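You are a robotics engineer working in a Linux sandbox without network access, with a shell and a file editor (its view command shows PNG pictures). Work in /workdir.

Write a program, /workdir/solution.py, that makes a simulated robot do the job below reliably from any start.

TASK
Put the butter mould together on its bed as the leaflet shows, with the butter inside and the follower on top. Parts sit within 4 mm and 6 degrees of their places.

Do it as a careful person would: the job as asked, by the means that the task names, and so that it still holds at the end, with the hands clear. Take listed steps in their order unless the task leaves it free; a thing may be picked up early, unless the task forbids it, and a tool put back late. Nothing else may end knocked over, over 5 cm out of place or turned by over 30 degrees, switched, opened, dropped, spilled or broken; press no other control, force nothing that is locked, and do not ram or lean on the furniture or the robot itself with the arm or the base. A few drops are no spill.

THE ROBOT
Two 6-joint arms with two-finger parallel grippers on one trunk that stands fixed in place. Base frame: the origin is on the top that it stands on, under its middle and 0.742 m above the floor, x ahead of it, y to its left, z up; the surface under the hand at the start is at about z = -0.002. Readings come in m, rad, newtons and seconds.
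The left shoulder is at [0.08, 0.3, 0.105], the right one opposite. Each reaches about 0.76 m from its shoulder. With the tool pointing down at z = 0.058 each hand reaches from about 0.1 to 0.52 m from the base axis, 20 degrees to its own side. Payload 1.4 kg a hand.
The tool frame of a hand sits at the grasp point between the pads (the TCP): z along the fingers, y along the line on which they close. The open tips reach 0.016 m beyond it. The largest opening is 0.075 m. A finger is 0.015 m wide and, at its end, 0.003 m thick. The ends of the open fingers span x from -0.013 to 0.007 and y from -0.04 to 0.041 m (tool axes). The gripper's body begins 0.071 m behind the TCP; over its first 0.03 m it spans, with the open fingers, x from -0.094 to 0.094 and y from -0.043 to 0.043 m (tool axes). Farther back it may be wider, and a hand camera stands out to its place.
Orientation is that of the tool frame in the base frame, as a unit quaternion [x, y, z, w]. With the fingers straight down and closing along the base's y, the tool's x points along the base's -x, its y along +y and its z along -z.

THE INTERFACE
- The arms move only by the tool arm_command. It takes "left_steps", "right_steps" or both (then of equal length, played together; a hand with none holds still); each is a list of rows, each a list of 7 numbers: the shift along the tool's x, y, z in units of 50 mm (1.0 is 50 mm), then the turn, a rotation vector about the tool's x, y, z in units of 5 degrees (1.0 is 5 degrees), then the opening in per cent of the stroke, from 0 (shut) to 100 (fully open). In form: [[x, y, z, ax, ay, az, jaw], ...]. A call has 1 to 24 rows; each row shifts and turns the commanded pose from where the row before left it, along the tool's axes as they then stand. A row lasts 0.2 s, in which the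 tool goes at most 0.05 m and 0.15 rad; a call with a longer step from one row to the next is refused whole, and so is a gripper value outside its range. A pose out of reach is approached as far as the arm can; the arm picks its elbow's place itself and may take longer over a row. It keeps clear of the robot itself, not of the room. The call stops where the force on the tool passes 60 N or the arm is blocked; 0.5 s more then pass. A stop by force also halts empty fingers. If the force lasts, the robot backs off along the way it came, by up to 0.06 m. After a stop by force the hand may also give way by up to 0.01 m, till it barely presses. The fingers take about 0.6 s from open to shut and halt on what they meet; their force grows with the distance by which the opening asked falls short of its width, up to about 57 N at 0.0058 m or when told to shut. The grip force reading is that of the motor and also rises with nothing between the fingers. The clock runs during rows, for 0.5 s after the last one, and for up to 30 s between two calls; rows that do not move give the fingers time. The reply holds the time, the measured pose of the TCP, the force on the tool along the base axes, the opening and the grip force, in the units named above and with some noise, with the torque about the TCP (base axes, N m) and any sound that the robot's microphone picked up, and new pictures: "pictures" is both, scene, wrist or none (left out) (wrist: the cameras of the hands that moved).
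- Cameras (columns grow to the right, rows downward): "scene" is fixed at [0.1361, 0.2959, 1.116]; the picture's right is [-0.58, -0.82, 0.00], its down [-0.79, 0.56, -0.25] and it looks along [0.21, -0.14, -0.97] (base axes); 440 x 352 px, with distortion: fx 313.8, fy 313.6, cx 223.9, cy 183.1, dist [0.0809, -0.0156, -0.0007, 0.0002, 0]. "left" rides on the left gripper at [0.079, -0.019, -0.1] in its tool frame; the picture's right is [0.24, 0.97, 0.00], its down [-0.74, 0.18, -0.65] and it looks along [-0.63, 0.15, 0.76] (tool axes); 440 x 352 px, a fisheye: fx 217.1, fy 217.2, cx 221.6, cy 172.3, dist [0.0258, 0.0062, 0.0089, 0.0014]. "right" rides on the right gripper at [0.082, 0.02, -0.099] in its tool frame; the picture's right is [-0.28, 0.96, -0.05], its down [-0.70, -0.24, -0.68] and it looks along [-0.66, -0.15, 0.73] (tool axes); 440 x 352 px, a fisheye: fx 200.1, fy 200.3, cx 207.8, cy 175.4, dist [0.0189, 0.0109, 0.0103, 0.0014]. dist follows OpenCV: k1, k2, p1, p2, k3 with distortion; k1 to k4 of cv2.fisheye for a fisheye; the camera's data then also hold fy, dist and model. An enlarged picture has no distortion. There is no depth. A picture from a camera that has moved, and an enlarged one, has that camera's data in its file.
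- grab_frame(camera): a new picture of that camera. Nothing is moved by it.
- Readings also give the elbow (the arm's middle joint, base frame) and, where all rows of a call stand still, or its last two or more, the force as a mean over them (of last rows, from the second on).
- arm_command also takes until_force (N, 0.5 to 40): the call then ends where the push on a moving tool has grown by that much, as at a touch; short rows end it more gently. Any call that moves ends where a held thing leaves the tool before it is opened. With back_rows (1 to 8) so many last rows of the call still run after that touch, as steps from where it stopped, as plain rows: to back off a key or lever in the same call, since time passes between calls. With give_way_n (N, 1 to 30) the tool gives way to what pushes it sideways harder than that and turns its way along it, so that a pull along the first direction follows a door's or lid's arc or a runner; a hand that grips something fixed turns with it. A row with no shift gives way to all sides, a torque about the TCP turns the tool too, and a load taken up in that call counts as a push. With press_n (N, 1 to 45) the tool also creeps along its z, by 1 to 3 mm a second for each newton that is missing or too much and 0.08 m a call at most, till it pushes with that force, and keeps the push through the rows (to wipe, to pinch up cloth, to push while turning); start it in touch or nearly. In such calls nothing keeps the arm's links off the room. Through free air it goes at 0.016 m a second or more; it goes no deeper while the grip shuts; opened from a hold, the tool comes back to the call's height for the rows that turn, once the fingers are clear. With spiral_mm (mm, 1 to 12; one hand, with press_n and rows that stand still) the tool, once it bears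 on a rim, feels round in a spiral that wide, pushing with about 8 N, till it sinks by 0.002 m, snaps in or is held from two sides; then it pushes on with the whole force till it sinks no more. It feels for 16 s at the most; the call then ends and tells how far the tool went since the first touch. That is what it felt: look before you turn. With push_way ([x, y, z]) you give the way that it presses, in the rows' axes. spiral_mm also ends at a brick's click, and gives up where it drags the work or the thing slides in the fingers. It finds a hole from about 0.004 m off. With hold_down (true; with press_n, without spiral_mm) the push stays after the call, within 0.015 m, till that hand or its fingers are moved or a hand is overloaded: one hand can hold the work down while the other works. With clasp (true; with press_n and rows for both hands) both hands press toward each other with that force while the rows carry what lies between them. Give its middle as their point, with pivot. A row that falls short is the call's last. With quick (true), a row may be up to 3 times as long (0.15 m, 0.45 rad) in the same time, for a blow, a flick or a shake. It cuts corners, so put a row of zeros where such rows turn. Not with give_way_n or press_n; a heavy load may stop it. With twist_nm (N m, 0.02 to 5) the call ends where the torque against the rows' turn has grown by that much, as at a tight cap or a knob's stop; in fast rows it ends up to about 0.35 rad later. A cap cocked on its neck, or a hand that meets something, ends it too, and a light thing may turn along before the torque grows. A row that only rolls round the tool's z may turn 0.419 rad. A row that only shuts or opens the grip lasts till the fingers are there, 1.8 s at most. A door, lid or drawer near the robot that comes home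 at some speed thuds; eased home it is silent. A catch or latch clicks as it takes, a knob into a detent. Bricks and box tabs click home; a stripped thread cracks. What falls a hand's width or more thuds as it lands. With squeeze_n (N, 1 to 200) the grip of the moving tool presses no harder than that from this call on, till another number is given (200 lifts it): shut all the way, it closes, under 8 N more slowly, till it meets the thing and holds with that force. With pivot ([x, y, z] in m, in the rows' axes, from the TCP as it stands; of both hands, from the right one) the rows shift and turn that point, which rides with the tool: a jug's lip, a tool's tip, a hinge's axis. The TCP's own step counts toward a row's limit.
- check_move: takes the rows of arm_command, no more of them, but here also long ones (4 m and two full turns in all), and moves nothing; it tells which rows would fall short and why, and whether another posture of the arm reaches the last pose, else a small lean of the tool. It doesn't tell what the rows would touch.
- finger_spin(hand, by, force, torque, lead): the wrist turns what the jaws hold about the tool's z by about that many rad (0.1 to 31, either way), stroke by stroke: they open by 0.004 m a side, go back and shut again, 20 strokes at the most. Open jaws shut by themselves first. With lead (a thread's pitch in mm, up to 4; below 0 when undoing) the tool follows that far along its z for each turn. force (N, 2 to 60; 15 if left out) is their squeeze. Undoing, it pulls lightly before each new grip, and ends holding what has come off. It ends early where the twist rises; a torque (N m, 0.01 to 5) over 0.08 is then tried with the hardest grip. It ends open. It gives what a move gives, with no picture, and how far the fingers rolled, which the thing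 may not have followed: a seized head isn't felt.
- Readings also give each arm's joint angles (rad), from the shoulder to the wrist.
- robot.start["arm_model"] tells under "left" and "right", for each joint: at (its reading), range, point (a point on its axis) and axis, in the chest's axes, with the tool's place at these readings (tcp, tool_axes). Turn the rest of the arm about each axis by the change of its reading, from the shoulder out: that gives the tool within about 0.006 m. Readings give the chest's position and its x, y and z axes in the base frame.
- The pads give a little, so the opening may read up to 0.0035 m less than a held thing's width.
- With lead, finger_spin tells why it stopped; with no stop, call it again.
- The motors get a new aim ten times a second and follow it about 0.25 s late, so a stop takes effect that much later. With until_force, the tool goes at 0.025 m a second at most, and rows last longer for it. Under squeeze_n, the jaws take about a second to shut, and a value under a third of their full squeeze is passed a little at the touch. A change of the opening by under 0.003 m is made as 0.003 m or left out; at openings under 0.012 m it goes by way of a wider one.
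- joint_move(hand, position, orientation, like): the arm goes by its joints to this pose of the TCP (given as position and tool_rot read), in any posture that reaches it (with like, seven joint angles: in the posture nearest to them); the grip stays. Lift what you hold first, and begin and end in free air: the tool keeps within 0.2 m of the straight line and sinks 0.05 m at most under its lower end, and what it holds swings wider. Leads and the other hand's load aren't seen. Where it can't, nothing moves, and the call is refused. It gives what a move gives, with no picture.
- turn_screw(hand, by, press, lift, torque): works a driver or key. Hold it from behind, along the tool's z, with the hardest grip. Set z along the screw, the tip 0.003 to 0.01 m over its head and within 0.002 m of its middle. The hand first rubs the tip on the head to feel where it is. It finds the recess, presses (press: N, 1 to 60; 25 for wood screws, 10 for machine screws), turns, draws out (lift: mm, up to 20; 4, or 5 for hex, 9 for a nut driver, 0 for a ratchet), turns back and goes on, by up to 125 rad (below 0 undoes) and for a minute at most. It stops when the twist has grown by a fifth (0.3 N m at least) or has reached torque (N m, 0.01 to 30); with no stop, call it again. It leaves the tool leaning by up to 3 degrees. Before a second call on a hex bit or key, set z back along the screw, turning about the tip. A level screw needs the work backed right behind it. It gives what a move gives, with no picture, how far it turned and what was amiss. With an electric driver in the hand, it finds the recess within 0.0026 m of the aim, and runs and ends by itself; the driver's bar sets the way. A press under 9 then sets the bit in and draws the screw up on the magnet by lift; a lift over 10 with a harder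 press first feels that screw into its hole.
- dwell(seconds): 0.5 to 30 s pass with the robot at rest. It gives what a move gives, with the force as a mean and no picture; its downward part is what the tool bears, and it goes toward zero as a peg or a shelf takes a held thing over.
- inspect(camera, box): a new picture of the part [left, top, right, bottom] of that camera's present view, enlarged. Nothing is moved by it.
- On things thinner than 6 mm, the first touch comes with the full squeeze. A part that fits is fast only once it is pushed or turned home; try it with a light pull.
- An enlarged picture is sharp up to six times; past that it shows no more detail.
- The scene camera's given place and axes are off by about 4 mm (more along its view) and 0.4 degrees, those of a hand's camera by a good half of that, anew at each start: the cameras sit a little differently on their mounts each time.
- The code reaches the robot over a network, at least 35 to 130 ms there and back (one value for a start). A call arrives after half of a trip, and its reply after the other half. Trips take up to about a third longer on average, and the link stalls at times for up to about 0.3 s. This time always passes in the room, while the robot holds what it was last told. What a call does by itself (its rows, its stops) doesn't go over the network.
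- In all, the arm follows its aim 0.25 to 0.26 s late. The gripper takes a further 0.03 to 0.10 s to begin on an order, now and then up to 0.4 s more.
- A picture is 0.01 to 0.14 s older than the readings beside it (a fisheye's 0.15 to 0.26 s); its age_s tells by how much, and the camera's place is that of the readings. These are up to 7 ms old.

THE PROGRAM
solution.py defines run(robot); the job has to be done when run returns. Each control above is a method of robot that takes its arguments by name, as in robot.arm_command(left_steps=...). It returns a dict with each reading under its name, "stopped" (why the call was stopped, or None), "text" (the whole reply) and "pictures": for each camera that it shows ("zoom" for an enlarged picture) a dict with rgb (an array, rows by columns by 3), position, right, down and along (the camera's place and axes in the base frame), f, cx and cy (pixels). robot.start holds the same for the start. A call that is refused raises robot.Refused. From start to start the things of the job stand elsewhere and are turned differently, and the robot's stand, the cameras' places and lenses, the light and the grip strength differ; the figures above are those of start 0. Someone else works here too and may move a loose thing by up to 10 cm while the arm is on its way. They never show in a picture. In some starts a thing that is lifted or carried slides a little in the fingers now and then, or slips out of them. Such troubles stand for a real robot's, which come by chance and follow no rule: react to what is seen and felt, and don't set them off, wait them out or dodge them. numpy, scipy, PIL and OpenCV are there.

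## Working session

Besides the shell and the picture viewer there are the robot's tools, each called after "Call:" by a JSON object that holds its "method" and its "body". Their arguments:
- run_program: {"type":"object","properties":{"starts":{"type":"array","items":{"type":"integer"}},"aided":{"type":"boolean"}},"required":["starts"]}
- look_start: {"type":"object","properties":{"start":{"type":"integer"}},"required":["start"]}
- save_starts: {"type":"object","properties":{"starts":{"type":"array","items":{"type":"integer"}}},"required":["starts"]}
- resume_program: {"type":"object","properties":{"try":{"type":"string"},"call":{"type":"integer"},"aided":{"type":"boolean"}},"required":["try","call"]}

Start 0 reads:
time: 0.0
left_position: [0.3961, 0.2966, 0.1168]
left_tool_rot: [-0.001, 1.0, -0.002, -0.008]
left_wrist_force: [0.2, -0.5, -0.6]
left_torque: [0.03, 0.03, 0.01]
left_grip_width: 0.0749
left_finger_force: 0.0
left_joint angles: [0.007, 0.44, 0.0, 1.323, 1.396, 1.567, 0.007]
left_elbow: [0.1922, 0.299, 0.344]
right_position: [0.3962, -0.2965, 0.1216]
right_tool_rot: [-0.001, 1.0, 0.003, -0.014]
right_wrist_force: [-0.2, -0.6, -0.5]
right_torque: [-0.01, 0.0, 0.01]
right_grip_width: 0.0749
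right_finger_force: 0.0
right_joint angles: [0.007, 0.454, 0.0, 1.286, 1.431, 1.566, 0.005]
right_elbow: [0.196, -0.2989, 0.342]
chest position: [0.0001, 0.0002, 0.105]
chest axes: [[1.0, 0.0, 0.0], [0.0, 1.0, 0.0], [0.0, 0.0, 1.0]]
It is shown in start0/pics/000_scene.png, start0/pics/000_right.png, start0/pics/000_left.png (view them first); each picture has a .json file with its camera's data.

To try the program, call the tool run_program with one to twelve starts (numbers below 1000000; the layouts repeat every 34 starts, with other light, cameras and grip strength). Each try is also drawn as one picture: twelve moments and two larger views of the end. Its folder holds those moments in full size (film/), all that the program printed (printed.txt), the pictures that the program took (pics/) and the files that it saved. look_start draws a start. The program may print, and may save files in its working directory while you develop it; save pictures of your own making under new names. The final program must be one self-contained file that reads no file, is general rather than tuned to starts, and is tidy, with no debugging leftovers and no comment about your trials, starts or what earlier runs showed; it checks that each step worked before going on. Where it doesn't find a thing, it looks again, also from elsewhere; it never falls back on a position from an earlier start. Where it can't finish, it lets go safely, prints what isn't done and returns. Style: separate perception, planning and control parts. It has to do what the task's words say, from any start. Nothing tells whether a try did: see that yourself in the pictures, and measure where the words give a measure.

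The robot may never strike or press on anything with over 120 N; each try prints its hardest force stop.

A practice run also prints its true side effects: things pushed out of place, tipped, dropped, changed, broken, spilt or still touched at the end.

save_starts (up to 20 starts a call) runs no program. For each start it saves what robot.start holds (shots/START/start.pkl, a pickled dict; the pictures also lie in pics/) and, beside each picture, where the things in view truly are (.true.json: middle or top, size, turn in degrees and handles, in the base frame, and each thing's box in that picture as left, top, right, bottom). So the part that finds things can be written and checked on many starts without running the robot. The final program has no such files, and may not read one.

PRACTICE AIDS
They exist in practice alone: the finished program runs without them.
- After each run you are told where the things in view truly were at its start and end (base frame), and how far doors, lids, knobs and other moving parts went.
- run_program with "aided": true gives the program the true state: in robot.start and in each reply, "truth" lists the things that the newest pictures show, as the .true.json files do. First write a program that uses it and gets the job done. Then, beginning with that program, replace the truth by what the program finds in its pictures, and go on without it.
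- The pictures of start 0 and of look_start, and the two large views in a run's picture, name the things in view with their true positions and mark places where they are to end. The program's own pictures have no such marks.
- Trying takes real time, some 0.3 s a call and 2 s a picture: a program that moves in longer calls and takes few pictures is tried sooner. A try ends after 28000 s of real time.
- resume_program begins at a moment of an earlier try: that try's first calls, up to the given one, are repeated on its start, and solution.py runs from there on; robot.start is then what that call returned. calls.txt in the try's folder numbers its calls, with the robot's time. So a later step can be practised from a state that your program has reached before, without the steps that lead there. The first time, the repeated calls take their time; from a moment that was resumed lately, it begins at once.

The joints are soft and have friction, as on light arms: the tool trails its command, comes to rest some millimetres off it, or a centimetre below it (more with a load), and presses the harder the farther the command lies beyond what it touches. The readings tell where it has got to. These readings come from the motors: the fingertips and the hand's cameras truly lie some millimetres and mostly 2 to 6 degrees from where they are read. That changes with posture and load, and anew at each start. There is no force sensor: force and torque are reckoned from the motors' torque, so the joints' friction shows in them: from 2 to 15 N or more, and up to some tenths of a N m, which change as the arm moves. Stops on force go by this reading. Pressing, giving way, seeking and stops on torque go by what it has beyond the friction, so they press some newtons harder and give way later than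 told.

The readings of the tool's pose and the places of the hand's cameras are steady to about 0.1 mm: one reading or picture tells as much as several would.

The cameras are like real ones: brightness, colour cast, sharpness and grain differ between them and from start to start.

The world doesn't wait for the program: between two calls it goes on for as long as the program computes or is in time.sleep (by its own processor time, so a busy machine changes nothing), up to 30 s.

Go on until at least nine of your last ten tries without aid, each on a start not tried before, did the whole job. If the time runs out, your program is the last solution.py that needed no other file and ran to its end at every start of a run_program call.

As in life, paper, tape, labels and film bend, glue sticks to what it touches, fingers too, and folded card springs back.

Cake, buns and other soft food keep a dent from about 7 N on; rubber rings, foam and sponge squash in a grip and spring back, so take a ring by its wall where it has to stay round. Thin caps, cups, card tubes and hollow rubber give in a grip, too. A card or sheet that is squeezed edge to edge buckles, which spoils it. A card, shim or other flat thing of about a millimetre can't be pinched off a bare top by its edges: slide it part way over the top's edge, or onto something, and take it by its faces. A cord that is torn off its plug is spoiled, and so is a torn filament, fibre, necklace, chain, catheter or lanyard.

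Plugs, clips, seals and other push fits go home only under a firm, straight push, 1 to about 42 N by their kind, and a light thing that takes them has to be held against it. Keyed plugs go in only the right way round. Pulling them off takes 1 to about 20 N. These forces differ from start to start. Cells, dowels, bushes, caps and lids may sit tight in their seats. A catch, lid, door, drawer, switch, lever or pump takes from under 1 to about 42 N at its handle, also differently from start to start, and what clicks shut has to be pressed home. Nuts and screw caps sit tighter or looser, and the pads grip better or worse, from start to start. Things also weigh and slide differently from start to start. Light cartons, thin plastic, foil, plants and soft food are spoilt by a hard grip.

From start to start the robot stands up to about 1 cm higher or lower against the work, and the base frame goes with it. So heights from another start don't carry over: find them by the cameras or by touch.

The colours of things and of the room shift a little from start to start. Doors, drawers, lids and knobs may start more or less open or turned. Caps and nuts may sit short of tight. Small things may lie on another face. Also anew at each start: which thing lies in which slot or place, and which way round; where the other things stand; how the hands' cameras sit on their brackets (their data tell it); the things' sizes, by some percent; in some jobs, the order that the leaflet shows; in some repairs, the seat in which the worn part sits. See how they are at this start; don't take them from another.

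```bash
cd /workdir; ls -laR . | head -50; cat start0/pics/*.json; nproc; free -g; python3 -c "import cv2, numpy, scipy; print(cv2.__version__, numpy.__version__, scipy.__version__)"
```

```text
.:
total 16
drwxr-xr-x  4 agent agent 4096 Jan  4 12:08 .
drwxr-xr-x 22 root  root  4096 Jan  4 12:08 ..
drwxr-xr-x  2 agent agent 4096 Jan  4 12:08 pics
drwxr-xr-x  3 agent agent 4096 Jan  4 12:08 start0

./pics:
total 8
drwxr-xr-x 2 agent agent 4096 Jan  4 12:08 .
drwxr-xr-x 4 agent agent 4096 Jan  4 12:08 ..

./start0:
total 12
drwxr-xr-x 3 agent agent 4096 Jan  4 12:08 .
drwxr-xr-x 4 agent agent 4096 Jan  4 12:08 ..
drwxr-xr-x 2 agent agent 4096 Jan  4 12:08 pics

./start0/pics:
total 712
drwxr-xr-x 2 agent agent   4096 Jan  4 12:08 .
drwxr-xr-x 3 agent agent   4096 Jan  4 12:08 ..
-rw-r--r-- 1 agent agent    274 Jan  1  1970 000_left.json
-rw-r--r-- 1 agent agent 242942 Jan  1  1970 000_left.png
-rw-r--r-- 1 agent agent    274 Jan  1  1970 000_right.json
-rw-r--r-- 1 agent agent 204882 Jan  1  1970 000_right.png
-rw-r--r-- 1 agent agent    276 Jan  1  1970 000_scene.json
-rw-r--r-- 1 agent agent 250467 Jan  1  1970 000_scene.png
{"position": [0.3184, 0.2776, 0.2176], "right": [-0.2394, 0.9709, -0.0024], "down": [0.7486, 0.1862, 0.6363], "along": [0.6183, 0.1505, -0.7714], "f": 217.1, "cx": 221.6, "cy": 172.3, "fy": 217.2, "dist": [0.0258, 0.0062, 0.0089, 0.0014], "model": "fisheye", "age_s": 0.226}{"position": [0.3163, -0.2782, 0.2227], "right": [0.2816, 0.9585, 0.0463], "down": [0.7156, -0.2419, 0.6553], "along": [0.6393, -0.1514, -0.754], "f": 200.1, "cx": 207.8, "cy": 175.4, "fy": 200.3, "dist": [0.0189, 0.0109, 0.0103, 0.0014], "model": "fisheye", "age_s": 0.159}{"position": [0.1361, 0.2959, 1.116], "right": [-0.5768, -0.8169, 0.0], "down": [-0.7907, 0.5583, -0.2511], "along":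 [0.2051, -0.1448, -0.968], "f": 313.8, "cx": 223.9, "cy": 183.1, "fy": 313.6, "dist": [0.0809, -0.0156, -0.0007, 0.0002, 0], "model": "radial", "age_s": 0.043}2
               total        used        free      shared  buff/cache   available
Mem:               3           0           3           0           0           3
Swap:              0           0           0
4.12.0 2.3.5 1.16.1
```

View /workdir/start0/pics/000_scene.png

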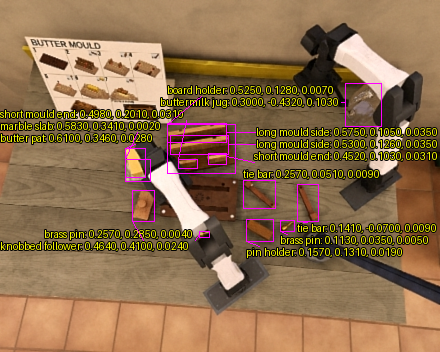

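View /workdir/start0/pics/000_right.png

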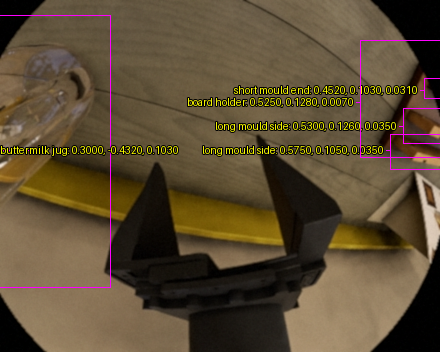

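View /workdir/start0/pics/000_left.png

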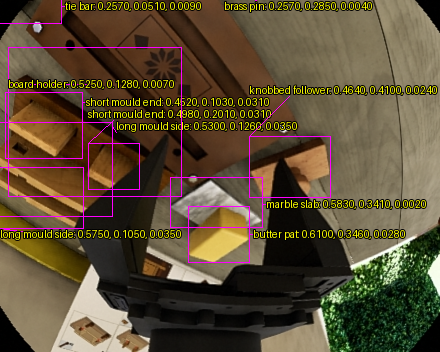

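Call:
{"method": "save_starts", "body": {"starts": [0,1,2,3,4,5,6,7,8,9,10,11,12,13,14,15,16,17,18,19]}}

```text
shots/0: start.pkl, pics/000_scene.true.json, pics/000_right.true.json, pics/000_left.true.json
shots/1: start.pkl, pics/000_scene.true.json, pics/000_right.true.json, pics/000_left.true.json
shots/2: start.pkl, pics/000_scene.true.json, pics/000_right.true.json, pics/000_left.true.json
shots/3: start.pkl, pics/000_scene.true.json, pics/000_right.true.json, pics/000_left.true.json
shots/4: start.pkl, pics/000_scene.true.json, pics/000_right.true.json, pics/000_left.true.json
shots/5: start.pkl, pics/000_scene.true.json, pics/000_right.true.json, pics/000_left.true.json
shots/6: start.pkl, pics/000_scene.true.json, pics/000_right.true.json, pics/000_left.true.json
shots/7: start.pkl, pics/000_scene.true.json, pics/000_right.true.json, pics/000_left.true.json
shots/8: start.pkl, pics/000_scene.true.json, pics/000_right.true.json, pics/000_left.true.json
shots/9: start.pkl, pics/000_scene.true.json, pics/000_right.true.json, pics/000_left.true.json
shots/10: start.pkl, 
shots/11: start.pkl, pics/000_scene.true.json, pics/000_right.true.json, pics/000_left.true.json
shots/12: start.pkl, pics/000_scene.true.json, pics/000_right.true.json, pics/000_left.true.json
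shots/13: start.pkl, pics/000_scene.true.json, pics/000_right.true.json, pics/000_left.true.json
shots/14: start.pkl, pics/000_scene.true.json, pics/000_right.true.json, pics/000_left.true.json
shots/15: start.pkl, pics/000_scene.true.json, pics/000_right.true.json, pics/000_left.true.json
shots/16: start.pkl, pics/000_scene.true.json, pics/000_right.true.json, pics/000_left.true.json
shots/17: start.pkl, pics/000_scene.true.json, pics/000_right.true.json, pics/000_left.true.json
shots/18: start.pkl, pics/000_scene.true.json, pics/000_right.true.json, pics/000_left.true.json
shots/19: start.pkl, pics/000_scene.true.json, pics/000_right.true.json, pics/000_left.true.json
```

```bash
cd /workdir; ls -R shots/0 shots/10; cat shots/0/pics/000_scene.true.json; echo; cat shots/0/pics/000_left.true.json; python3 -c "
import pickle,pprint
d=pickle.load(open('shots/0/start.pkl','rb'))
for k,v in d.items():
    if k!='pictures': print(k,':',v)
for k,v in d['pictures'].items():
    print(k,{a:(b if a!='rgb' else b.shape) for a,b in v.items()})
d=pickle.load(open('shots/10/start.pkl','rb'))
print(d)
"
```

```text
shots/0:
pics
start.pkl

shots/0/pics:
000_left.json
000_left.png
000_left.true.json
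000_right.json
000_right.png
000_right.true.json
000_scene.json
000_scene.png
000_scene.true.json

shots/10:
pics
start.pkl

shots/10/pics:
000_left.json
000_left.png
000_right.json
000_right.png
000_scene.json
000_scene.png
{"time_s": 0.0, "things": [{"name": "long mould side", "centre": [0.53, 0.126, 0.035], "size": [0.207, 0.016, 0.065], "yaw": -115.0, "tilt": 0, "foot_top_z": [0.003, 0.068], "box": [170, 135, 228, 154]}, {"name": "short mould end", "centre": [0.498, 0.201, 0.031], "size": [0.068, 0.012, 0.057], "yaw": 65.0, "tilt": 0, "foot_top_z": [0.003, 0.06], "box": [178, 159, 197, 168]}, {"name": "tie bar", "centre": [0.141, -0.07, 0.009], "size": [0.026, 0.137, 0.024], "yaw": -106.0, "tilt": 0, "foot_top_z": [-0.002, 0.021], "box": [297, 184, 318, 221]}, {"name": "brass pin", "centre": [0.257, 0.285, 0.004], "size": [0.018, 0.018, 0.059], "yaw": 145.0, "tilt": 82, "foot_top_z": [-0.012, 0.021], "box": [199, 231, 209, 237]}, {"name": "long mould side", "centre": [0.575, 0.105, 0.035], "size": [0.207, 0.016, 0.065], "yaw": -115.0, "tilt": 0, "foot_top_z": [0.003, 0.068], "box": [167, 123, 226, 142]}, {"name": "short mould end", "centre": [0.452, 0.103, 0.031], "size": [0.068, 0.012, 0.057], "yaw": 65.0, "tilt": 0, "foot_top_z": [0.003, 0.06], "box": [208, 153, 226, 164]}, {"name": "tie bar", "centre": [0.257, 0.051, 0.009], "size": [0.026, 0.137, 0.024], "yaw": 103.0, "tilt": 0, "foot_top_z": [-0.002, 0.021], "box": [243, 180, 275, 208]}, {"name": "brass pin", "centre": [0.113, 0.035, 0.005], "size": [0.018, 0.018, 0.059], "yaw": -179.0, "tilt": 82, "foot_top_z": [-0.008, 0.017], "box": [280, 220, 294, 231]}, {"name": "butter pat", "centre": [0.61, 0.346, 0.028], "size": [0.097, 0.052, 0.045], "yaw": -19.0, "tilt": 0, "foot_top_z": [0.006, 0.051], "box": [125, 148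, 145, 177]}, {"name": "knobbed follower", "centre": [0.464, 0.41, 0.024], "size": [0.1, 0.055, 0.052], "yaw": 131.0, "tilt": 0, "foot_top_z": [-0.002, 0.05], "box": [132, 190, 154, 221]}, {"name": "buttermilk jug", "centre": [0.3, -0.432, 0.103], "size": [0.175, 0.119, 0.21], "yaw": 82.0, "tilt": 0, "foot_top_z": [-0.002, 0.208], "handles": [[0.312, -0.352, 0.131]], "box": [345, 83, 381, 126]}, {"name": "marble slab", "centre": [0.583, 0.341, 0.002], "size": [0.127, 0.086, 0.008], "yaw": -124.0, "tilt": 0, "foot_top_z": [-0.002, 0.006], "box": [125, 159, 150, 181]}, {"name": "board holder", "centre": [0.525, 0.128, 0.007], "size": [0.233, 0.154, 0.018], "yaw": -115.0, "tilt": 0, "foot_top_z": [-0.002, 0.015], "box": [167, 124, 235, 173]}, {"name": "pin holder", "centre": [0.157, 0.131, 0.019], "size": [0.089, 0.043, 0.032], "yaw": -155.0, "tilt": 90, "foot_top_z": [-0.002, 0.041], "box": [246, 219, 273, 241]}]}
{"time_s": 0.0, "things": [{"name": "long mould side", "centre": [0.53, 0.126, 0.035], "size": [0.207, 0.016, 0.065], "yaw": -115.0, "tilt": 0, "foot_top_z": [0.003, 0.068], "box": [-6, 122, 112, 216]}, {"name": "short mould end", "centre": [0.498, 0.201, 0.031], "size": [0.068, 0.012, 0.057], "yaw": 65.0, "tilt": 0, "foot_top_z": [0.003, 0.06], "box": [88, 143, 139, 189]}, {"name": "tie bar", "centre": [0.141, -0.07, 0.009], "size": [0.026, 0.137, 0.024], "yaw": -106.0, "tilt": 0, "foot_top_z": [-0.002, 0.021]}, {"name": "brass pin", "centre": [0.257, 0.285, 0.004], "size": [0.018, 0.018, 0.059], "yaw": 145.0, "tilt": 82, "foot_top_z": [-0.012, 0.021], "box": [224, -66, 289, -14]}, {"name": "long mould side", "centre": [0.575, 0.105, 0.035], "size": [0.207, 0.016, 0.065], "yaw": -115.0, "tilt": 0, "foot_top_z": [0.003, 0.068], "box": [-4, 167, 83, 228]}, {"name":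 "short mould end", "centre": [0.452, 0.103, 0.031], "size": [0.068, 0.012, 0.057], "yaw": 65.0, "tilt": 0, "foot_top_z": [0.003, 0.06], "box": [5, 92, 82, 158]}, {"name": "tie bar", "centre": [0.257, 0.051, 0.009], "size": [0.026, 0.137, 0.024], "yaw": 103.0, "tilt": 0, "foot_top_z": [-0.002, 0.021], "box": [-16, -61, 61, 23]}, {"name": "brass pin", "centre": [0.113, 0.035, 0.005], "size": [0.018, 0.018, 0.059], "yaw": -179.0, "tilt": 82, "foot_top_z": [-0.008, 0.017]}, {"name": "butter pat", "centre": [0.61, 0.346, 0.028], "size": [0.097, 0.052, 0.045], "yaw": -19.0, "tilt": 0, "foot_top_z": [0.006, 0.051], "box": [188, 206, 249, 262]}, {"name": "knobbed follower", "centre": [0.464, 0.41, 0.024], "size": [0.1, 0.055, 0.052], "yaw": 131.0, "tilt": 0, "foot_top_z": [-0.002, 0.05], "box": [249, 136, 330, 197]}, {"name": "buttermilk jug", "centre": [0.3, -0.432, 0.103], "size": [0.175, 0.119, 0.21], "yaw": 82.0, "tilt": 0, "foot_top_z": [-0.002, 0.208], "handles": [[0.312, -0.352, 0.131]]}, {"name": "marble slab", "centre": [0.583, 0.341, 0.002], "size": [0.127, 0.086, 0.008], "yaw": -124.0, "tilt": 0, "foot_top_z": [-0.002, 0.006], "box": [170, 177, 262, 227]}, {"name": "board holder", "centre": [0.525, 0.128, 0.007], "size": [0.233, 0.154, 0.018], "yaw": -115.0, "tilt": 0, "foot_top_z": [-0.002, 0.015], "box": [8, 47, 181, 196]}, {"name": "pin holder", "centre": [0.157, 0.131, 0.019], "size": [0.089, 0.043, 0.032], "yaw": -155.0, "tilt": 90, "foot_top_z": [-0.002, 0.041]}]}stopped : None
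text : time: 0.0
left_position: [0.3961, 0.2966, 0.1168]
left_tool_rot: [-0.001, 1.0, -0.002, -0.008]
left_wrist_force: [0.2, -0.5, -0.6]
left_torque: [0.03, 0.03, 0.01]
left_grip_width: 0.0749
left_finger_force: 0.0
left_joint angles: [0.007, 0.44, 0.0, 1.323, 1.396, 1.567, 0.007]
left_elbow: [0.1922, 0.299, 0.344]
right_position: [0.3962, -0.2965, 0.1216]
right_tool_rot: [-0.001, 1.0, 0.003, -0.014]
right_wrist_force: [-0.2, -0.6, -0.5]
right_torque: [-0.01, 0.0, 0.01]
right_grip_width: 0.0749
right_finger_force: 0.0
right_joint angles: [0.007, 0.454, 0.0, 1.286, 1.431, 1.566, 0.005]
right_elbow: [0.196, -0.2989, 0.342]
chest position: [0.0001, 0.0002, 0.105]
chest axes: [[1.0, 0.0, 0.0], [0.0, 1.0, 0.0], [0.0, 0.0, 1.0]]
time : 0.0
left_position : [0.3961, 0.2966, 0.1168]
left_tool_rot : [-0.001, 1.0, -0.002, -0.008]
left_wrist_force : [0.2, -0.5, -0.6]
left_torque : [0.03, 0.03, 0.01]
left_grip_width : 0.0749
left_finger_force : 0.0
left_joint angles : [0.007, 0.44, 0.0, 1.323, 1.396, 1.567, 0.007]
left_elbow : [0.1922, 0.299, 0.344]
right_position : [0.3962, -0.2965, 0.1216]
right_tool_rot : [-0.001, 1.0, 0.003, -0.014]
right_wrist_force : [-0.2, -0.6, -0.5]
right_torque : [-0.01, 0.0, 0.01]
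right_grip_width : 0.0749
right_finger_force : 0.0
right_joint angles : [0.007, 0.454, 0.0, 1.286, 1.431, 1.566, 0.005]
right_elbow : [0.196, -0.2989, 0.342]
chest position : [0.0001, 0.0002, 0.105]
chest axes : [[1.0, 0.0, 0.0], [0.0, 1.0, 0.0], [0.0, 0.0, 1.0]]
arm_model : {'left': {'at': [0.00681, 0.43912, 0.0, 1.32279, 1.39591, 1.56643, 0.00785], 'range': [[-2.58309, 3.01942], [-1.53589, 2.05949], [0.0, 0.0], [0.03491, 3.05433], [-1.53589, 1.53589], [0.03491, 3.10669], [-2.05949, 2.05949]], 'point': [[0.06, 0.3, -0.0409], [0.08, 0.2998, 0.0], [0.08, 0.2998, 0.0], [0.1923, 0.2991, 0.239], [0.4442, 0.2973, 0.2513], [0.4825, 0.2971, 0.1767], [0.4424, 0.2972, 0.142]], 'axis': [[0.0, 0.0, -1.0], [0.0068, 1.0, 0.0], [0.0, 0.0, 0.0], [0.0068, 1.0, 0.0], [0.0068, 1.0, 0.0], [0.9998, -0.0068, -0.0164], [0.0164, 0.0042, 0.9999]], 'slides': [False, False, False, False, False, False, False], 'tcp': [0.3962, 0.2966, 0.0118], 'tool_axes': [[-0.9999, -0.001, 0.0164], [-0.0011, 1.0, -0.0042], [-0.0164, -0.0042, -0.9999]]}, 'right': {'at': [0.00733, 0.45326, 0.0, 1.28561, 1.43134, 1.56539, 0.00611], 'range': [[-2.58309, 3.01942], [-1.53589, 2.05949], [0.0, 0.0], [0.03491, 3.05433], [-1.53589, 1.53589], [0.03491, 3.10669], [-2.05949, 2.05949]], 'point': [[0.06, -0.3, -0.0409], [0.08, -0.2998, 0.0], [0.08, -0.2998, 0.0], [0.1956, -0.299, 0.2374], [0.4472, -0.2971, 0.2556], [0.4845, -0.2969, 0.1805], [0.444, -0.297, 0.1463]], 'axis': [[0.0, 0.0, 1.0], [-0.0073, 1.0, 0.0], [0.0, 0.0, 0.0], [-0.0073, 1.0, 0.0], [-0.0073, 1.0, 0.0], [-0.9996, -0.0073, 0.0285], [-0.0286, 0.0052, -0.9996]], 'slides': [False, False, False, False, False, False, False], 'tcp': [0.3963, -0.2964, 0.0166], 'tool_axes': [[-0.9996, -0.0012, 0.0285], [-0.0011, 1.0, 0.0053], [-0.0286, 0.0052, -0.9996]]}}
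scene {'position': array([0.1361, 0.2959, 1.116 ]), 'right': array([-0.5768, -0.8169,  0.    ]), 'down': array([-0.7907,  0.5583, -0.2511]), 'along': array([ 0.2051, -0.1448, -0.968 ]), 'f': 313.8, 'cx': 223.9, 'cy': 183.1, 'fy': 313.6, 'dist': array([ 0.0809, -0.0156, -0.0007,  0.0002,  0.    ]), 'model': 'radial', 'age_s': 0.043, 'rgb': (352, 440, 3)}
right {'position': array([ 0.3163, -0.2782,  0.2227]), 'right': array([0.2816, 0.9585, 0.0463]), 'down': array([ 0.7156, -0.2419,  0.6553]), 'along': array([ 0.6393, -0.1514, -0.754 ]), 'f': 200.1, 'cx': 207.8, 'cy': 175.4, 'fy': 200.3, 'dist': array([0.0189, 0.0109, 0.0103, 0.0014]), 'model': 'fisheye', 'age_s': 0.159, 'rgb': (352, 440, 3)}
left {'position': array([0.3184, 0.2776, 0.2176]), 'right': array([-0.2394,  0.9709, -0.0024]), 'down': array([0.7486, 0.1862, 0.6363]), 'along': array([ 0.6183,  0.1505, -0.7714]), 'f': 217.1, 'cx': 221.6, 'cy': 172.3, 'fy': 217.2, 'dist': array([0.0258, 0.0062, 0.0089, 0.0014]), 'model': 'fisheye', 'age_s': 0.226, 'rgb': (352, 440, 3)}
{'stopped': None, 'text': 'time: 0.0\nleft_position: [0.3965, 0.2962, 0.1171]\nleft_tool_rot: [0.0, 1.0, -0.003, -0.009]\nleft_wrist_force: [-0.6, 0.7, -0.4]\nleft_torque: [-0.02, 0.0, -0.01]\nleft_grip_width: 0.075\nleft_finger_force: 0.2\nleft_joint angles: [0.007, 0.44, 0.0, 1.321, 1.398, 1.566, 0.007]\nleft_elbow: [0.193, 0.2991, 0.3441]\nright_position: [0.3867, -0.2211, 0.1216]\nright_tool_rot: [0.0, 1.0, -0.001, -0.014]\nright_wrist_force: [-0.5, 0.6, -0.2]\nright_torque: [0.0, -0.02, 0.04]\nright_grip_width: 0.075\nright_finger_force: 0.0\nright_joint angles: [0.208, 0.447, 0.0, 1.295, 1.428, 1.567, 0.208]\nright_elbow: [0.1909, -0.2719, 0.343]\nchest position: [0.0, 0.0002, 0.1051]\nchest axes: [[1.0, 0.0, 0.0], [0.0, 1.0, 0.0], [0.0, 0.0, 1.0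]]', 'time': 0.0, 'left_position': [0.3965, 0.2962, 0.1171], 'left_tool_rot': [0.0, 1.0, -0.003, -0.009], 'left_wrist_force': [-0.6, 0.7, -0.4], 'left_torque': [-0.02, 0.0, -0.01], 'left_grip_width': 0.075, 'left_finger_force': 0.2, 'left_joint angles': [0.007, 0.44, 0.0, 1.321, 1.398, 1.566, 0.007], 'left_elbow': [0.193, 0.2991, 0.3441], 'right_position': [0.3867, -0.2211, 0.1216], 'right_tool_rot': [0.0, 1.0, -0.001, -0.014], 'right_wrist_force': [-0.5, 0.6, -0.2], 'right_torque': [0.0, -0.02, 0.04], 'right_grip_width': 0.075, 'right_finger_force': 0.0, 'right_joint angles': [0.208, 0.447, 0.0, 1.295, 1.428, 1.567, 0.208], 'right_elbow': [0.1909, -0.2719, 0.343], 'chest position': [0.0, 0.0002, 0.1051], 'chest axes': [[1.0, 0.0, 0.0], [0.0, 1.0, 0.0], [0.0, 0.0, 1.0]], 'pictures': {'scene': {'position': array([-0.9105, -0.5585,  1.0179]), 'right': array([ 0.5477, -0.8367,  0.    ]), 'down': array([-0.414, -0.271, -0.869]), 'along': array([ 0.7271,  0.4759, -0.4948]), 'f': 482.8, 'cx': 224.8, 'cy': 169.3, 'fy': 482.7, 'dist': array([ 0.0556, -0.0029, -0.0012, -0.0003,  0.    ]), 'model': 'radial', 'age_s': 0.029, 'rgb': array([[[  0,  14,   0],
        [  3,  14,   1],
        [  4,  13,   4],
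        ...,
        [ 72, 103,  32],
        [ 92, 130,  38],
        [ 91, 133,  34]],

       [[ 13,  30,   3],
        [ 14,  29,   7],
        [  4,  16,   1],
        ...,
        [ 59,  88,  22],
        [ 91, 127,  38],
        [ 95, 135,  33]],

       [[ 40,  64,  21],
        [ 40,  59,  25],
        [ 11,  27,   4],
        ...,
        [ 45,  74,  12],
        [ 94, 127,  43],
        [ 95, 131,  36]],

       ...,

       [[153, 122,  74],
        [171, 138,  88],
        [176, 144,  94],
        ...,
        [ 58,  45,  18],
        [ 59,  45,  19],
        [ 61,  47,  23]],

       [[153, 121,  73],
        [174, 141,  90],
        [179, 148,  96],
        ...,
        [ 57,  43,  19],
        [ 58,  46,  20],
        [ 62,  51,  26]],

       [[153, 122,  73],
        [176, 142,  92],
        [181, 150,  96],
        ...,
        [ 58,  43,  21],
        [ 56,  45,  19],
        [ 55,  43,  18]]], shape=(352, 440, 3), dtype=uint8)}, 'right': {'position': array([ 0.3052, -0.2057,  0.2216]), 'right': array([ 0.1424,  0.9886, -0.0491]), 'down': array([ 0.7926, -0.0842,  0.6039]), 'along': array([ 0.5928, -0.1249, -0.7955]), 'f': 215.7, 'cx': 215.7, 'cy': 177.3, 'fy': 215.8, 'dist': array([-0.004 ,  0.0058,  0.0126,  0.0012]), 'model': 'fisheye', 'age_s': 0.156, 'rgb': array([[[1, 1, 1],
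        [1, 1, 0],
        [0, 0, 0],
        ...,
        [2, 0, 1],
        [0, 0, 0],
        [0, 0, 0]],

       [[0, 0, 0],
        [1, 1, 1],
        [1, 0, 1],
        ...,
        [0, 0, 1],
        [0, 0, 0],
        [0, 1, 0]],

       [[0, 0, 0],
        [0, 1, 1],
        [2, 1, 1],
        ...,
        [0, 0, 0],
        [0, 0, 1],
        [0, 0, 1]],

       ...,

       [[1, 0, 1],
        [0, 0, 0],
        [0, 0, 0],
        ...,
        [0, 0, 0],
        [0, 0, 1],
        [2, 2, 3]],

       [[1, 2, 2],
        [0, 0, 0],
        [0, 0, 0],
        ...,
        [0, 0, 0],
        [0, 0, 0],
        [0, 0, 0]],

       [[2, 2, 3],
        [0, 0, 0],
        [0, 0, 0],
        ...,
        [1, 1, 0],
        [1, 0, 0],
        [0, 0, 0]]], shape=(352, 440, 3), dtype=uint8)}, 'left': {'position': array([0.3188, 0.281 , 0.2151]), 'right': array([-0.2002,  0.9795,  0.0209]), 'down': array([0.7646, 0.1427, 0.6286]), 'along': array([ 0.6127,  0.1419, -0.7775]), 'f': 201.0, 'cx': 211.7, 'cy': 177.4, 'fy': 201.1, 'dist': array([-0.0023,  0.0005,  0.0101,  0.0013]), 'model': 'fisheye', 'age_s': 0.238, 'rgb': array([[[0, 0, 0],
        [0, 0, 0],
        [0, 0, 0],
        ...,
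        [0, 1, 2],
        [1, 1, 2],
        [1, 2, 0]],

       [[0, 0, 0],
        [0, 1, 1],
        [0, 0, 0],
        ...,
        [0, 0, 0],
        [0, 0, 1],
        [2, 6, 2]],

       [[2, 3, 2],
        [2, 3, 3],
        [0, 0, 0],
        ...,
        [0, 0, 0],
        [0, 0, 0],
        [2, 1, 1]],

       ...,

       [[6, 7, 5],
        [2, 4, 4],
        [1, 4, 1],
        ...,
        [1, 0, 0],
        [4, 5, 3],
        [0, 0, 0]],

       [[0, 1, 0],
        [1, 3, 3],
        [2, 3, 2],
        ...,
        [2, 1, 1],
        [4, 3, 5],
        [0, 1, 3]],

       [[0, 0, 0],
        [0, 0, 0],
        [2, 0, 0],
        ...,
        [4, 1, 1],
        [4, 1, 4],
        [0, 0, 0]]], shape=(352, 440, 3), dtype=uint8)}}, 'arm_model': {'left': {'at': [0.00733, 0.44035, 0.0, 1.32087, 1.39714, 1.56591, 0.0075], 'range': [[-2.58309, 3.01942], [-1.53589, 2.05949], [0.0, 0.0], [0.03491, 3.05433], [-1.53589, 1.53589], [0.03491, 3.10669], [-2.05949, 2.05949]], 'point': [[0.06, 0.3, -0.0409], [0.08, 0.2998, 0.0], [0.08, 0.2998, 0.0], [0.1925, 0.299, 0.2388], [0.4445, 0.2971, 0.2514], [0.4827, 0.2969, 0.1767], [0.4426, 0.297, 0.1421]], 'axis': [[0.0, 0.0, -1.0], [0.0074, 1.0, 0.0], [0.0, 0.0, 0.0], [0.0074, 1.0, 0.0], [0.0074, 1.0, 0.0], [0.9998, -0.0074, -0.0168], [0.0169, 0.0048, 0.9998]], 'slides': [False, False, False, False, False, False, False], 'tcp': [0.3964, 0.2964, 0.0119], 'tool_axes': [[-0.9999, -0.0001, 0.0169], [-0.0002, 1.0, -0.0048], [-0.0169, -0.0048, -0.9998]]}, 'right': {'at': [0.20804, 0.44663, 0.0, 1.29503, 1.42733, 1.56678, 0.20787], 'range': [[-2.58309, 3.01942], [-1.53589, 2.05949], [0.0, 0.0], [0.03491, 3.05433], [-1.53589, 1.53589], [0.03491, 3.10669], [-2.05949, 2.05949]], 'point': [[0.06, -0.3, -0.0409], [0.0796, -0.2958, 0.0], [0.0796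, -0.2958, 0.0], [0.1911, -0.2723, 0.2381], [0.4373, -0.2203, 0.2556], [0.474, -0.2126, 0.1805], [0.4344, -0.2208, 0.1463]], 'axis': [[0.0, 0.0, 1.0], [-0.2065, 0.9784, 0.0], [0.0, 0.0, 0.0], [-0.2065, 0.9784, 0.0], [-0.2065, 0.9784, 0.0], [-0.9781, -0.2065, 0.0275], [-0.0278, -0.0017, -0.9996]], 'slides': [False, False, False, False, False, False, False], 'tcp': [0.3868, -0.221, 0.0166], 'tool_axes': [[-0.9996, -0.0001, 0.0278], [-0.0001, 1.0, -0.0017], [-0.0278, -0.0017, -0.9996]]}}}
```

Call:
{"method": "save_starts", "body": {"starts": [20,21,22,23,24,25,26,27,28,29,30,31,32,33,10,44]}}

```text
shots/20: start.pkl, pics/000_scene.true.json, pics/000_right.true.json, pics/000_left.true.json
shots/21: start.pkl, pics/000_scene.true.json, pics/000_right.true.json, pics/000_left.true.json
shots/22: start.pkl, pics/000_scene.true.json, pics/000_right.true.json, pics/000_left.true.json
shots/23: start.pkl, 
shots/24: start.pkl, pics/000_scene.true.json, pics/000_right.true.json, pics/000_left.true.json
shots/25: start.pkl, pics/000_scene.true.json, pics/000_right.true.json, pics/000_left.true.json
shots/26: start.pkl, pics/000_scene.true.json, pics/000_right.true.json, pics/000_left.true.json
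shots/27: start.pkl, pics/000_scene.true.json, pics/000_right.true.json, pics/000_left.true.json
shots/28: start.pkl, pics/000_scene.true.json, pics/000_right.true.json, pics/000_left.true.json
shots/29: start.pkl, pics/000_scene.true.json, pics/000_right.true.json, pics/000_left.true.json
shots/30: start.pkl, pics/000_scene.true.json, pics/000_right.true.json, pics/000_left.true.json
shots/31: start.pkl, pics/000_scene.true.json, pics/000_right.true.json, pics/000_left.true.json
shots/32: start.pkl, 
shots/33: start.pkl, 
shots/10: start.pkl, 
shots/44: start.pkl, 
```

```bash
cd /workdir; cat > mont.py <<'E'
import pickle,numpy as np,cv2,sys
def mont(ims,n,path):
    h=max(i.shape[0] for i in ims);w=max(i.shape[1] for i in ims)
    rows=(len(ims)+n-1)//n
    M=np.zeros((rows*h,n*w,3),np.uint8)
    for k,i in enumerate(ims):
        M[k//n*h:k//n*h+i.shape[0],k%n*w:k%n*w+i.shape[1]]=i
    cv2.imwrite(path,M[...,::-1])
if __name__=='__main__':
    ims=[]
    for s in range(34):
        d=pickle.load(open(f'shots/{s}/start.pkl','rb'))
        p=d['pictures']['scene']
        im=p['rgb'].copy();cv2.putText(im,str(s),(5,25),0,0.9,(255,0,255),2)
        ims.append(im)
        print(s,p['position'],p['along'],p['f'],p['rgb'].shape,d['left_position'],d['right_position'],d['pictures']['left']['f'],d['pictures']['left']['model'])
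    for k in range(3): mont(ims[k*12:k*12+12],4,f'/tmp/m{k}.png')
E
python3 mont.py
```

```text
0 [0.1361 0.2959 1.116 ] [ 0.2051 -0.1448 -0.968 ] 313.8 (352, 440, 3) [0.3961, 0.2966, 0.1168] [0.3962, -0.2965, 0.1216] 217.1 fisheye
1 [-0.0554  0.2483  1.2137] [ 0.3018 -0.041  -0.9525] 383.7 (352, 440, 3) [0.3965, 0.2959, 0.1277] [0.3993, -0.2971, 0.1276] 201.4 fisheye
2 [0.7499 0.3769 1.1027] [-0.235  -0.3453 -0.9086] 342.8 (352, 440, 3) [0.3952, 0.2962, 0.1175] [0.3963, -0.2965, 0.1222] 228.0 fisheye
3 [0.1346 0.3721 1.1099] [ 0.2655 -0.2192 -0.9389] 356.0 (352, 440, 3) [0.3974, 0.2967, 0.1074] [0.3955, -0.2967, 0.1221] 210.7 fisheye
4 [0.0935 0.4278 1.4125] [ 0.2318 -0.1617 -0.9592] 478.0 (352, 440, 3) [0.3921, 0.2969, 0.1175] [0.3966, -0.2968, 0.1218] 205.3 fisheye
5 [-0.0346  0.113   1.0682] [ 0.384  -0.0615 -0.9213] 396.6 (352, 440, 3) [0.3975, 0.2964, 0.1163] [0.3976, -0.2966, 0.1212] 203.4 fisheye
6 [0.3857 0.6515 1.103 ] [ 0.0529 -0.4296 -0.9015] 369.4 (352, 440, 3) [0.3956, 0.2966, 0.1179] [0.3945, -0.2965, 0.1231] 231.0 fisheye
7 [-0.038   0.064   1.1179] [ 0.2854  0.0228 -0.9581] 382.4 (352, 440, 3) [0.398, 0.2961, 0.1164] [0.3958, -0.296, 0.1216] 207.2 fisheye
8 [0.5897 1.8678 0.5213] [-0.1136 -0.9664 -0.2305] 482.8 (352, 440, 3) [0.3964, 0.2967, 0.1168] [0.3958, -0.2969, 0.1221] 200.7 fisheye
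9 [-0.1344  0.3175  1.4105] [ 0.3271 -0.1562 -0.932 ] 482.8 (352, 440, 3) [0.3969, 0.2965, 0.1167] [0.3973, -0.297, 0.1214] 209.1 fisheye
10 [-0.9105 -0.5585  1.0179] [ 0.7271  0.4759 -0.4948] 482.8 (352, 440, 3) [0.3965, 0.2962, 0.1171] [0.3867, -0.2211, 0.1216] 201.0 fisheye
11 [-0.0698  0.5028  1.4572] [ 0.3377 -0.1563 -0.9282] 468.6 (352, 440, 3) [0.3964, 0.2972, 0.1165] [0.3962, -0.2965, 0.1214] 210.3 fisheye
12 [0.0956 0.1    1.0719] [ 0.2883 -0.0905 -0.9533] 299.8 (352, 440, 3) [0.3967, 0.2965, 0.1263] [0.3993, -0.2966, 0.1267] 207.0 fisheye
13 [0.6289 1.4403 0.8227] [-0.0889 -0.8622 -0.4986] 473.3 (352, 440, 3) [0.3976, 0.2967, 0.1109] [0.3924, -0.297, 0.1246] 217.2 fisheye
14 [0.1775 0.5104 1.0636] [ 0.2528 -0.2425 -0.9366] 404.9 (352, 440, 3) [0.3963, 0.297, 0.1173] [0.385, -0.2219, 0.1231] 225.6 fisheye
15 [0.4977 0.244  1.1016] [-0.0277 -0.1473 -0.9887] 305.3 (352, 440, 3) [0.3937, 0.2971, 0.1189] [0.3977, -0.2965, 0.1215] 215.6 fisheye
16 [-0.0414  0.1402  1.0706] [ 0.3665 -0.1262 -0.9218] 373.4 (352, 440, 3) [0.394, 0.2964, 0.1198] [0.3977, -0.2963, 0.1216] 215.3 fisheye
17 [-0.1448  0.1755  0.8239] [ 0.5839 -0.245  -0.774 ] 379.2 (352, 440, 3) [0.3955, 0.2969, 0.1164] [0.3959, -0.2968, 0.1215] 224.3 fisheye
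18 [0.1451 0.2412 1.1052] [ 0.2239 -0.1121 -0.9681] 342.9 (352, 440, 3) [0.3976, 0.2965, 0.105] [0.3962, -0.2966, 0.1218] 201.3 fisheye
19 [0.1088 0.503  1.4147] [ 0.2109 -0.2085 -0.955 ] 482.8 (352, 440, 3) [0.396, 0.297, 0.1161] [0.3973, -0.2962, 0.1208] 223.1 fisheye
20 [0.0125 0.1204 1.0407] [ 0.3645 -0.0555 -0.9295] 420.1 (352, 440, 3) [0.3955, 0.2967, 0.1167] [0.3963, -0.2966, 0.1216] 208.2 fisheye
21 [-0.038   0.3854  1.1111] [ 0.3868 -0.105  -0.9162] 353.2 (352, 440, 3) [0.191, 0.5289, 0.1177] [0.3963, -0.2967, 0.1226] 210.7 fisheye
22 [0.2916 0.7234 1.1788] [ 0.1333 -0.3955 -0.9088] 357.1 (352, 440, 3) [0.1873, 0.626, 0.1183] [0.3976, -0.2963, 0.1222] 219.1 fisheye
23 [-0.2059  0.6194  1.1931] [ 0.4383 -0.4171 -0.7962] 468.6 (352, 440, 3) [0.3963, 0.2967, 0.1162] [0.3959, -0.2969, 0.1213] 196.7 fisheye
24 [ 0.0175 -0.2973  1.1371] [ 0.2852  0.068  -0.956 ] 382.4 (352, 440, 3) [0.3964, 0.2983, 0.1115] [0.1739, -0.5343, 0.1218] 215.5 fisheye
25 [0.1104 0.1902 1.0963] [ 0.2306 -0.1143 -0.9663] 331.6 (352, 440, 3) [0.3969, 0.2965, 0.1252] [0.3991, -0.2968, 0.1287] 214.6 fisheye
26 [0.2507 0.477  1.0852] [ 0.1488 -0.2768 -0.9493] 362.9 (352, 440, 3) [0.1942, 0.5255, 0.1181] [0.3841, -0.2214, 0.1231] 213.3 fisheye
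27 [-0.4076  0.1089  0.8028] [ 0.711 -0.042 -0.702] 369.7 (352, 440, 3) [0.3965, 0.2964, 0.128] [0.3963, -0.2967, 0.1214] 187.9 fisheye
28 [0.3849 0.4449 1.0767] [ 0.0737 -0.3612 -0.9296] 313.6 (352, 440, 3) [0.398, 0.2966, 0.1171] [0.3963, -0.2966, 0.1215] 201.3 fisheye
29 [1.1071 0.4602 0.6853] [-0.6154 -0.5268 -0.5863] 428.2 (352, 440, 3) [0.3951, 0.2967, 0.1195] [0.3984, -0.2969, 0.1214] 215.0 fisheye
30 [0.4919 0.3032 1.1081] [-0.0623 -0.2468 -0.9671] 359.5 (352, 440, 3) [0.3965, 0.2965, 0.1183] [0.3867, -0.2214, 0.1235] 220.2 fisheye
31 [1.0039 1.4484 1.2422] [-0.3135 -0.7117 -0.6287] 478.0 (352, 440, 3) [0.3978, 0.2969, 0.1152] [0.3962, -0.2962, 0.1214] 202.6 fisheye
32 [-0.2035 -0.1394  0.8648] [ 0.5831  0.215  -0.7834] 364.4 (352, 440, 3) [0.3973, 0.2967, 0.1172] [0.3968, -0.2964, 0.1219] 219.8 fisheye
33 [ 0.03   -0.0134  1.0977] [ 0.2417  0.1003 -0.9651] 407.9 (352, 440, 3) [0.3976, 0.2968, 0.1107] [0.3944, -0.297, 0.1263] 206.9 fisheye
```

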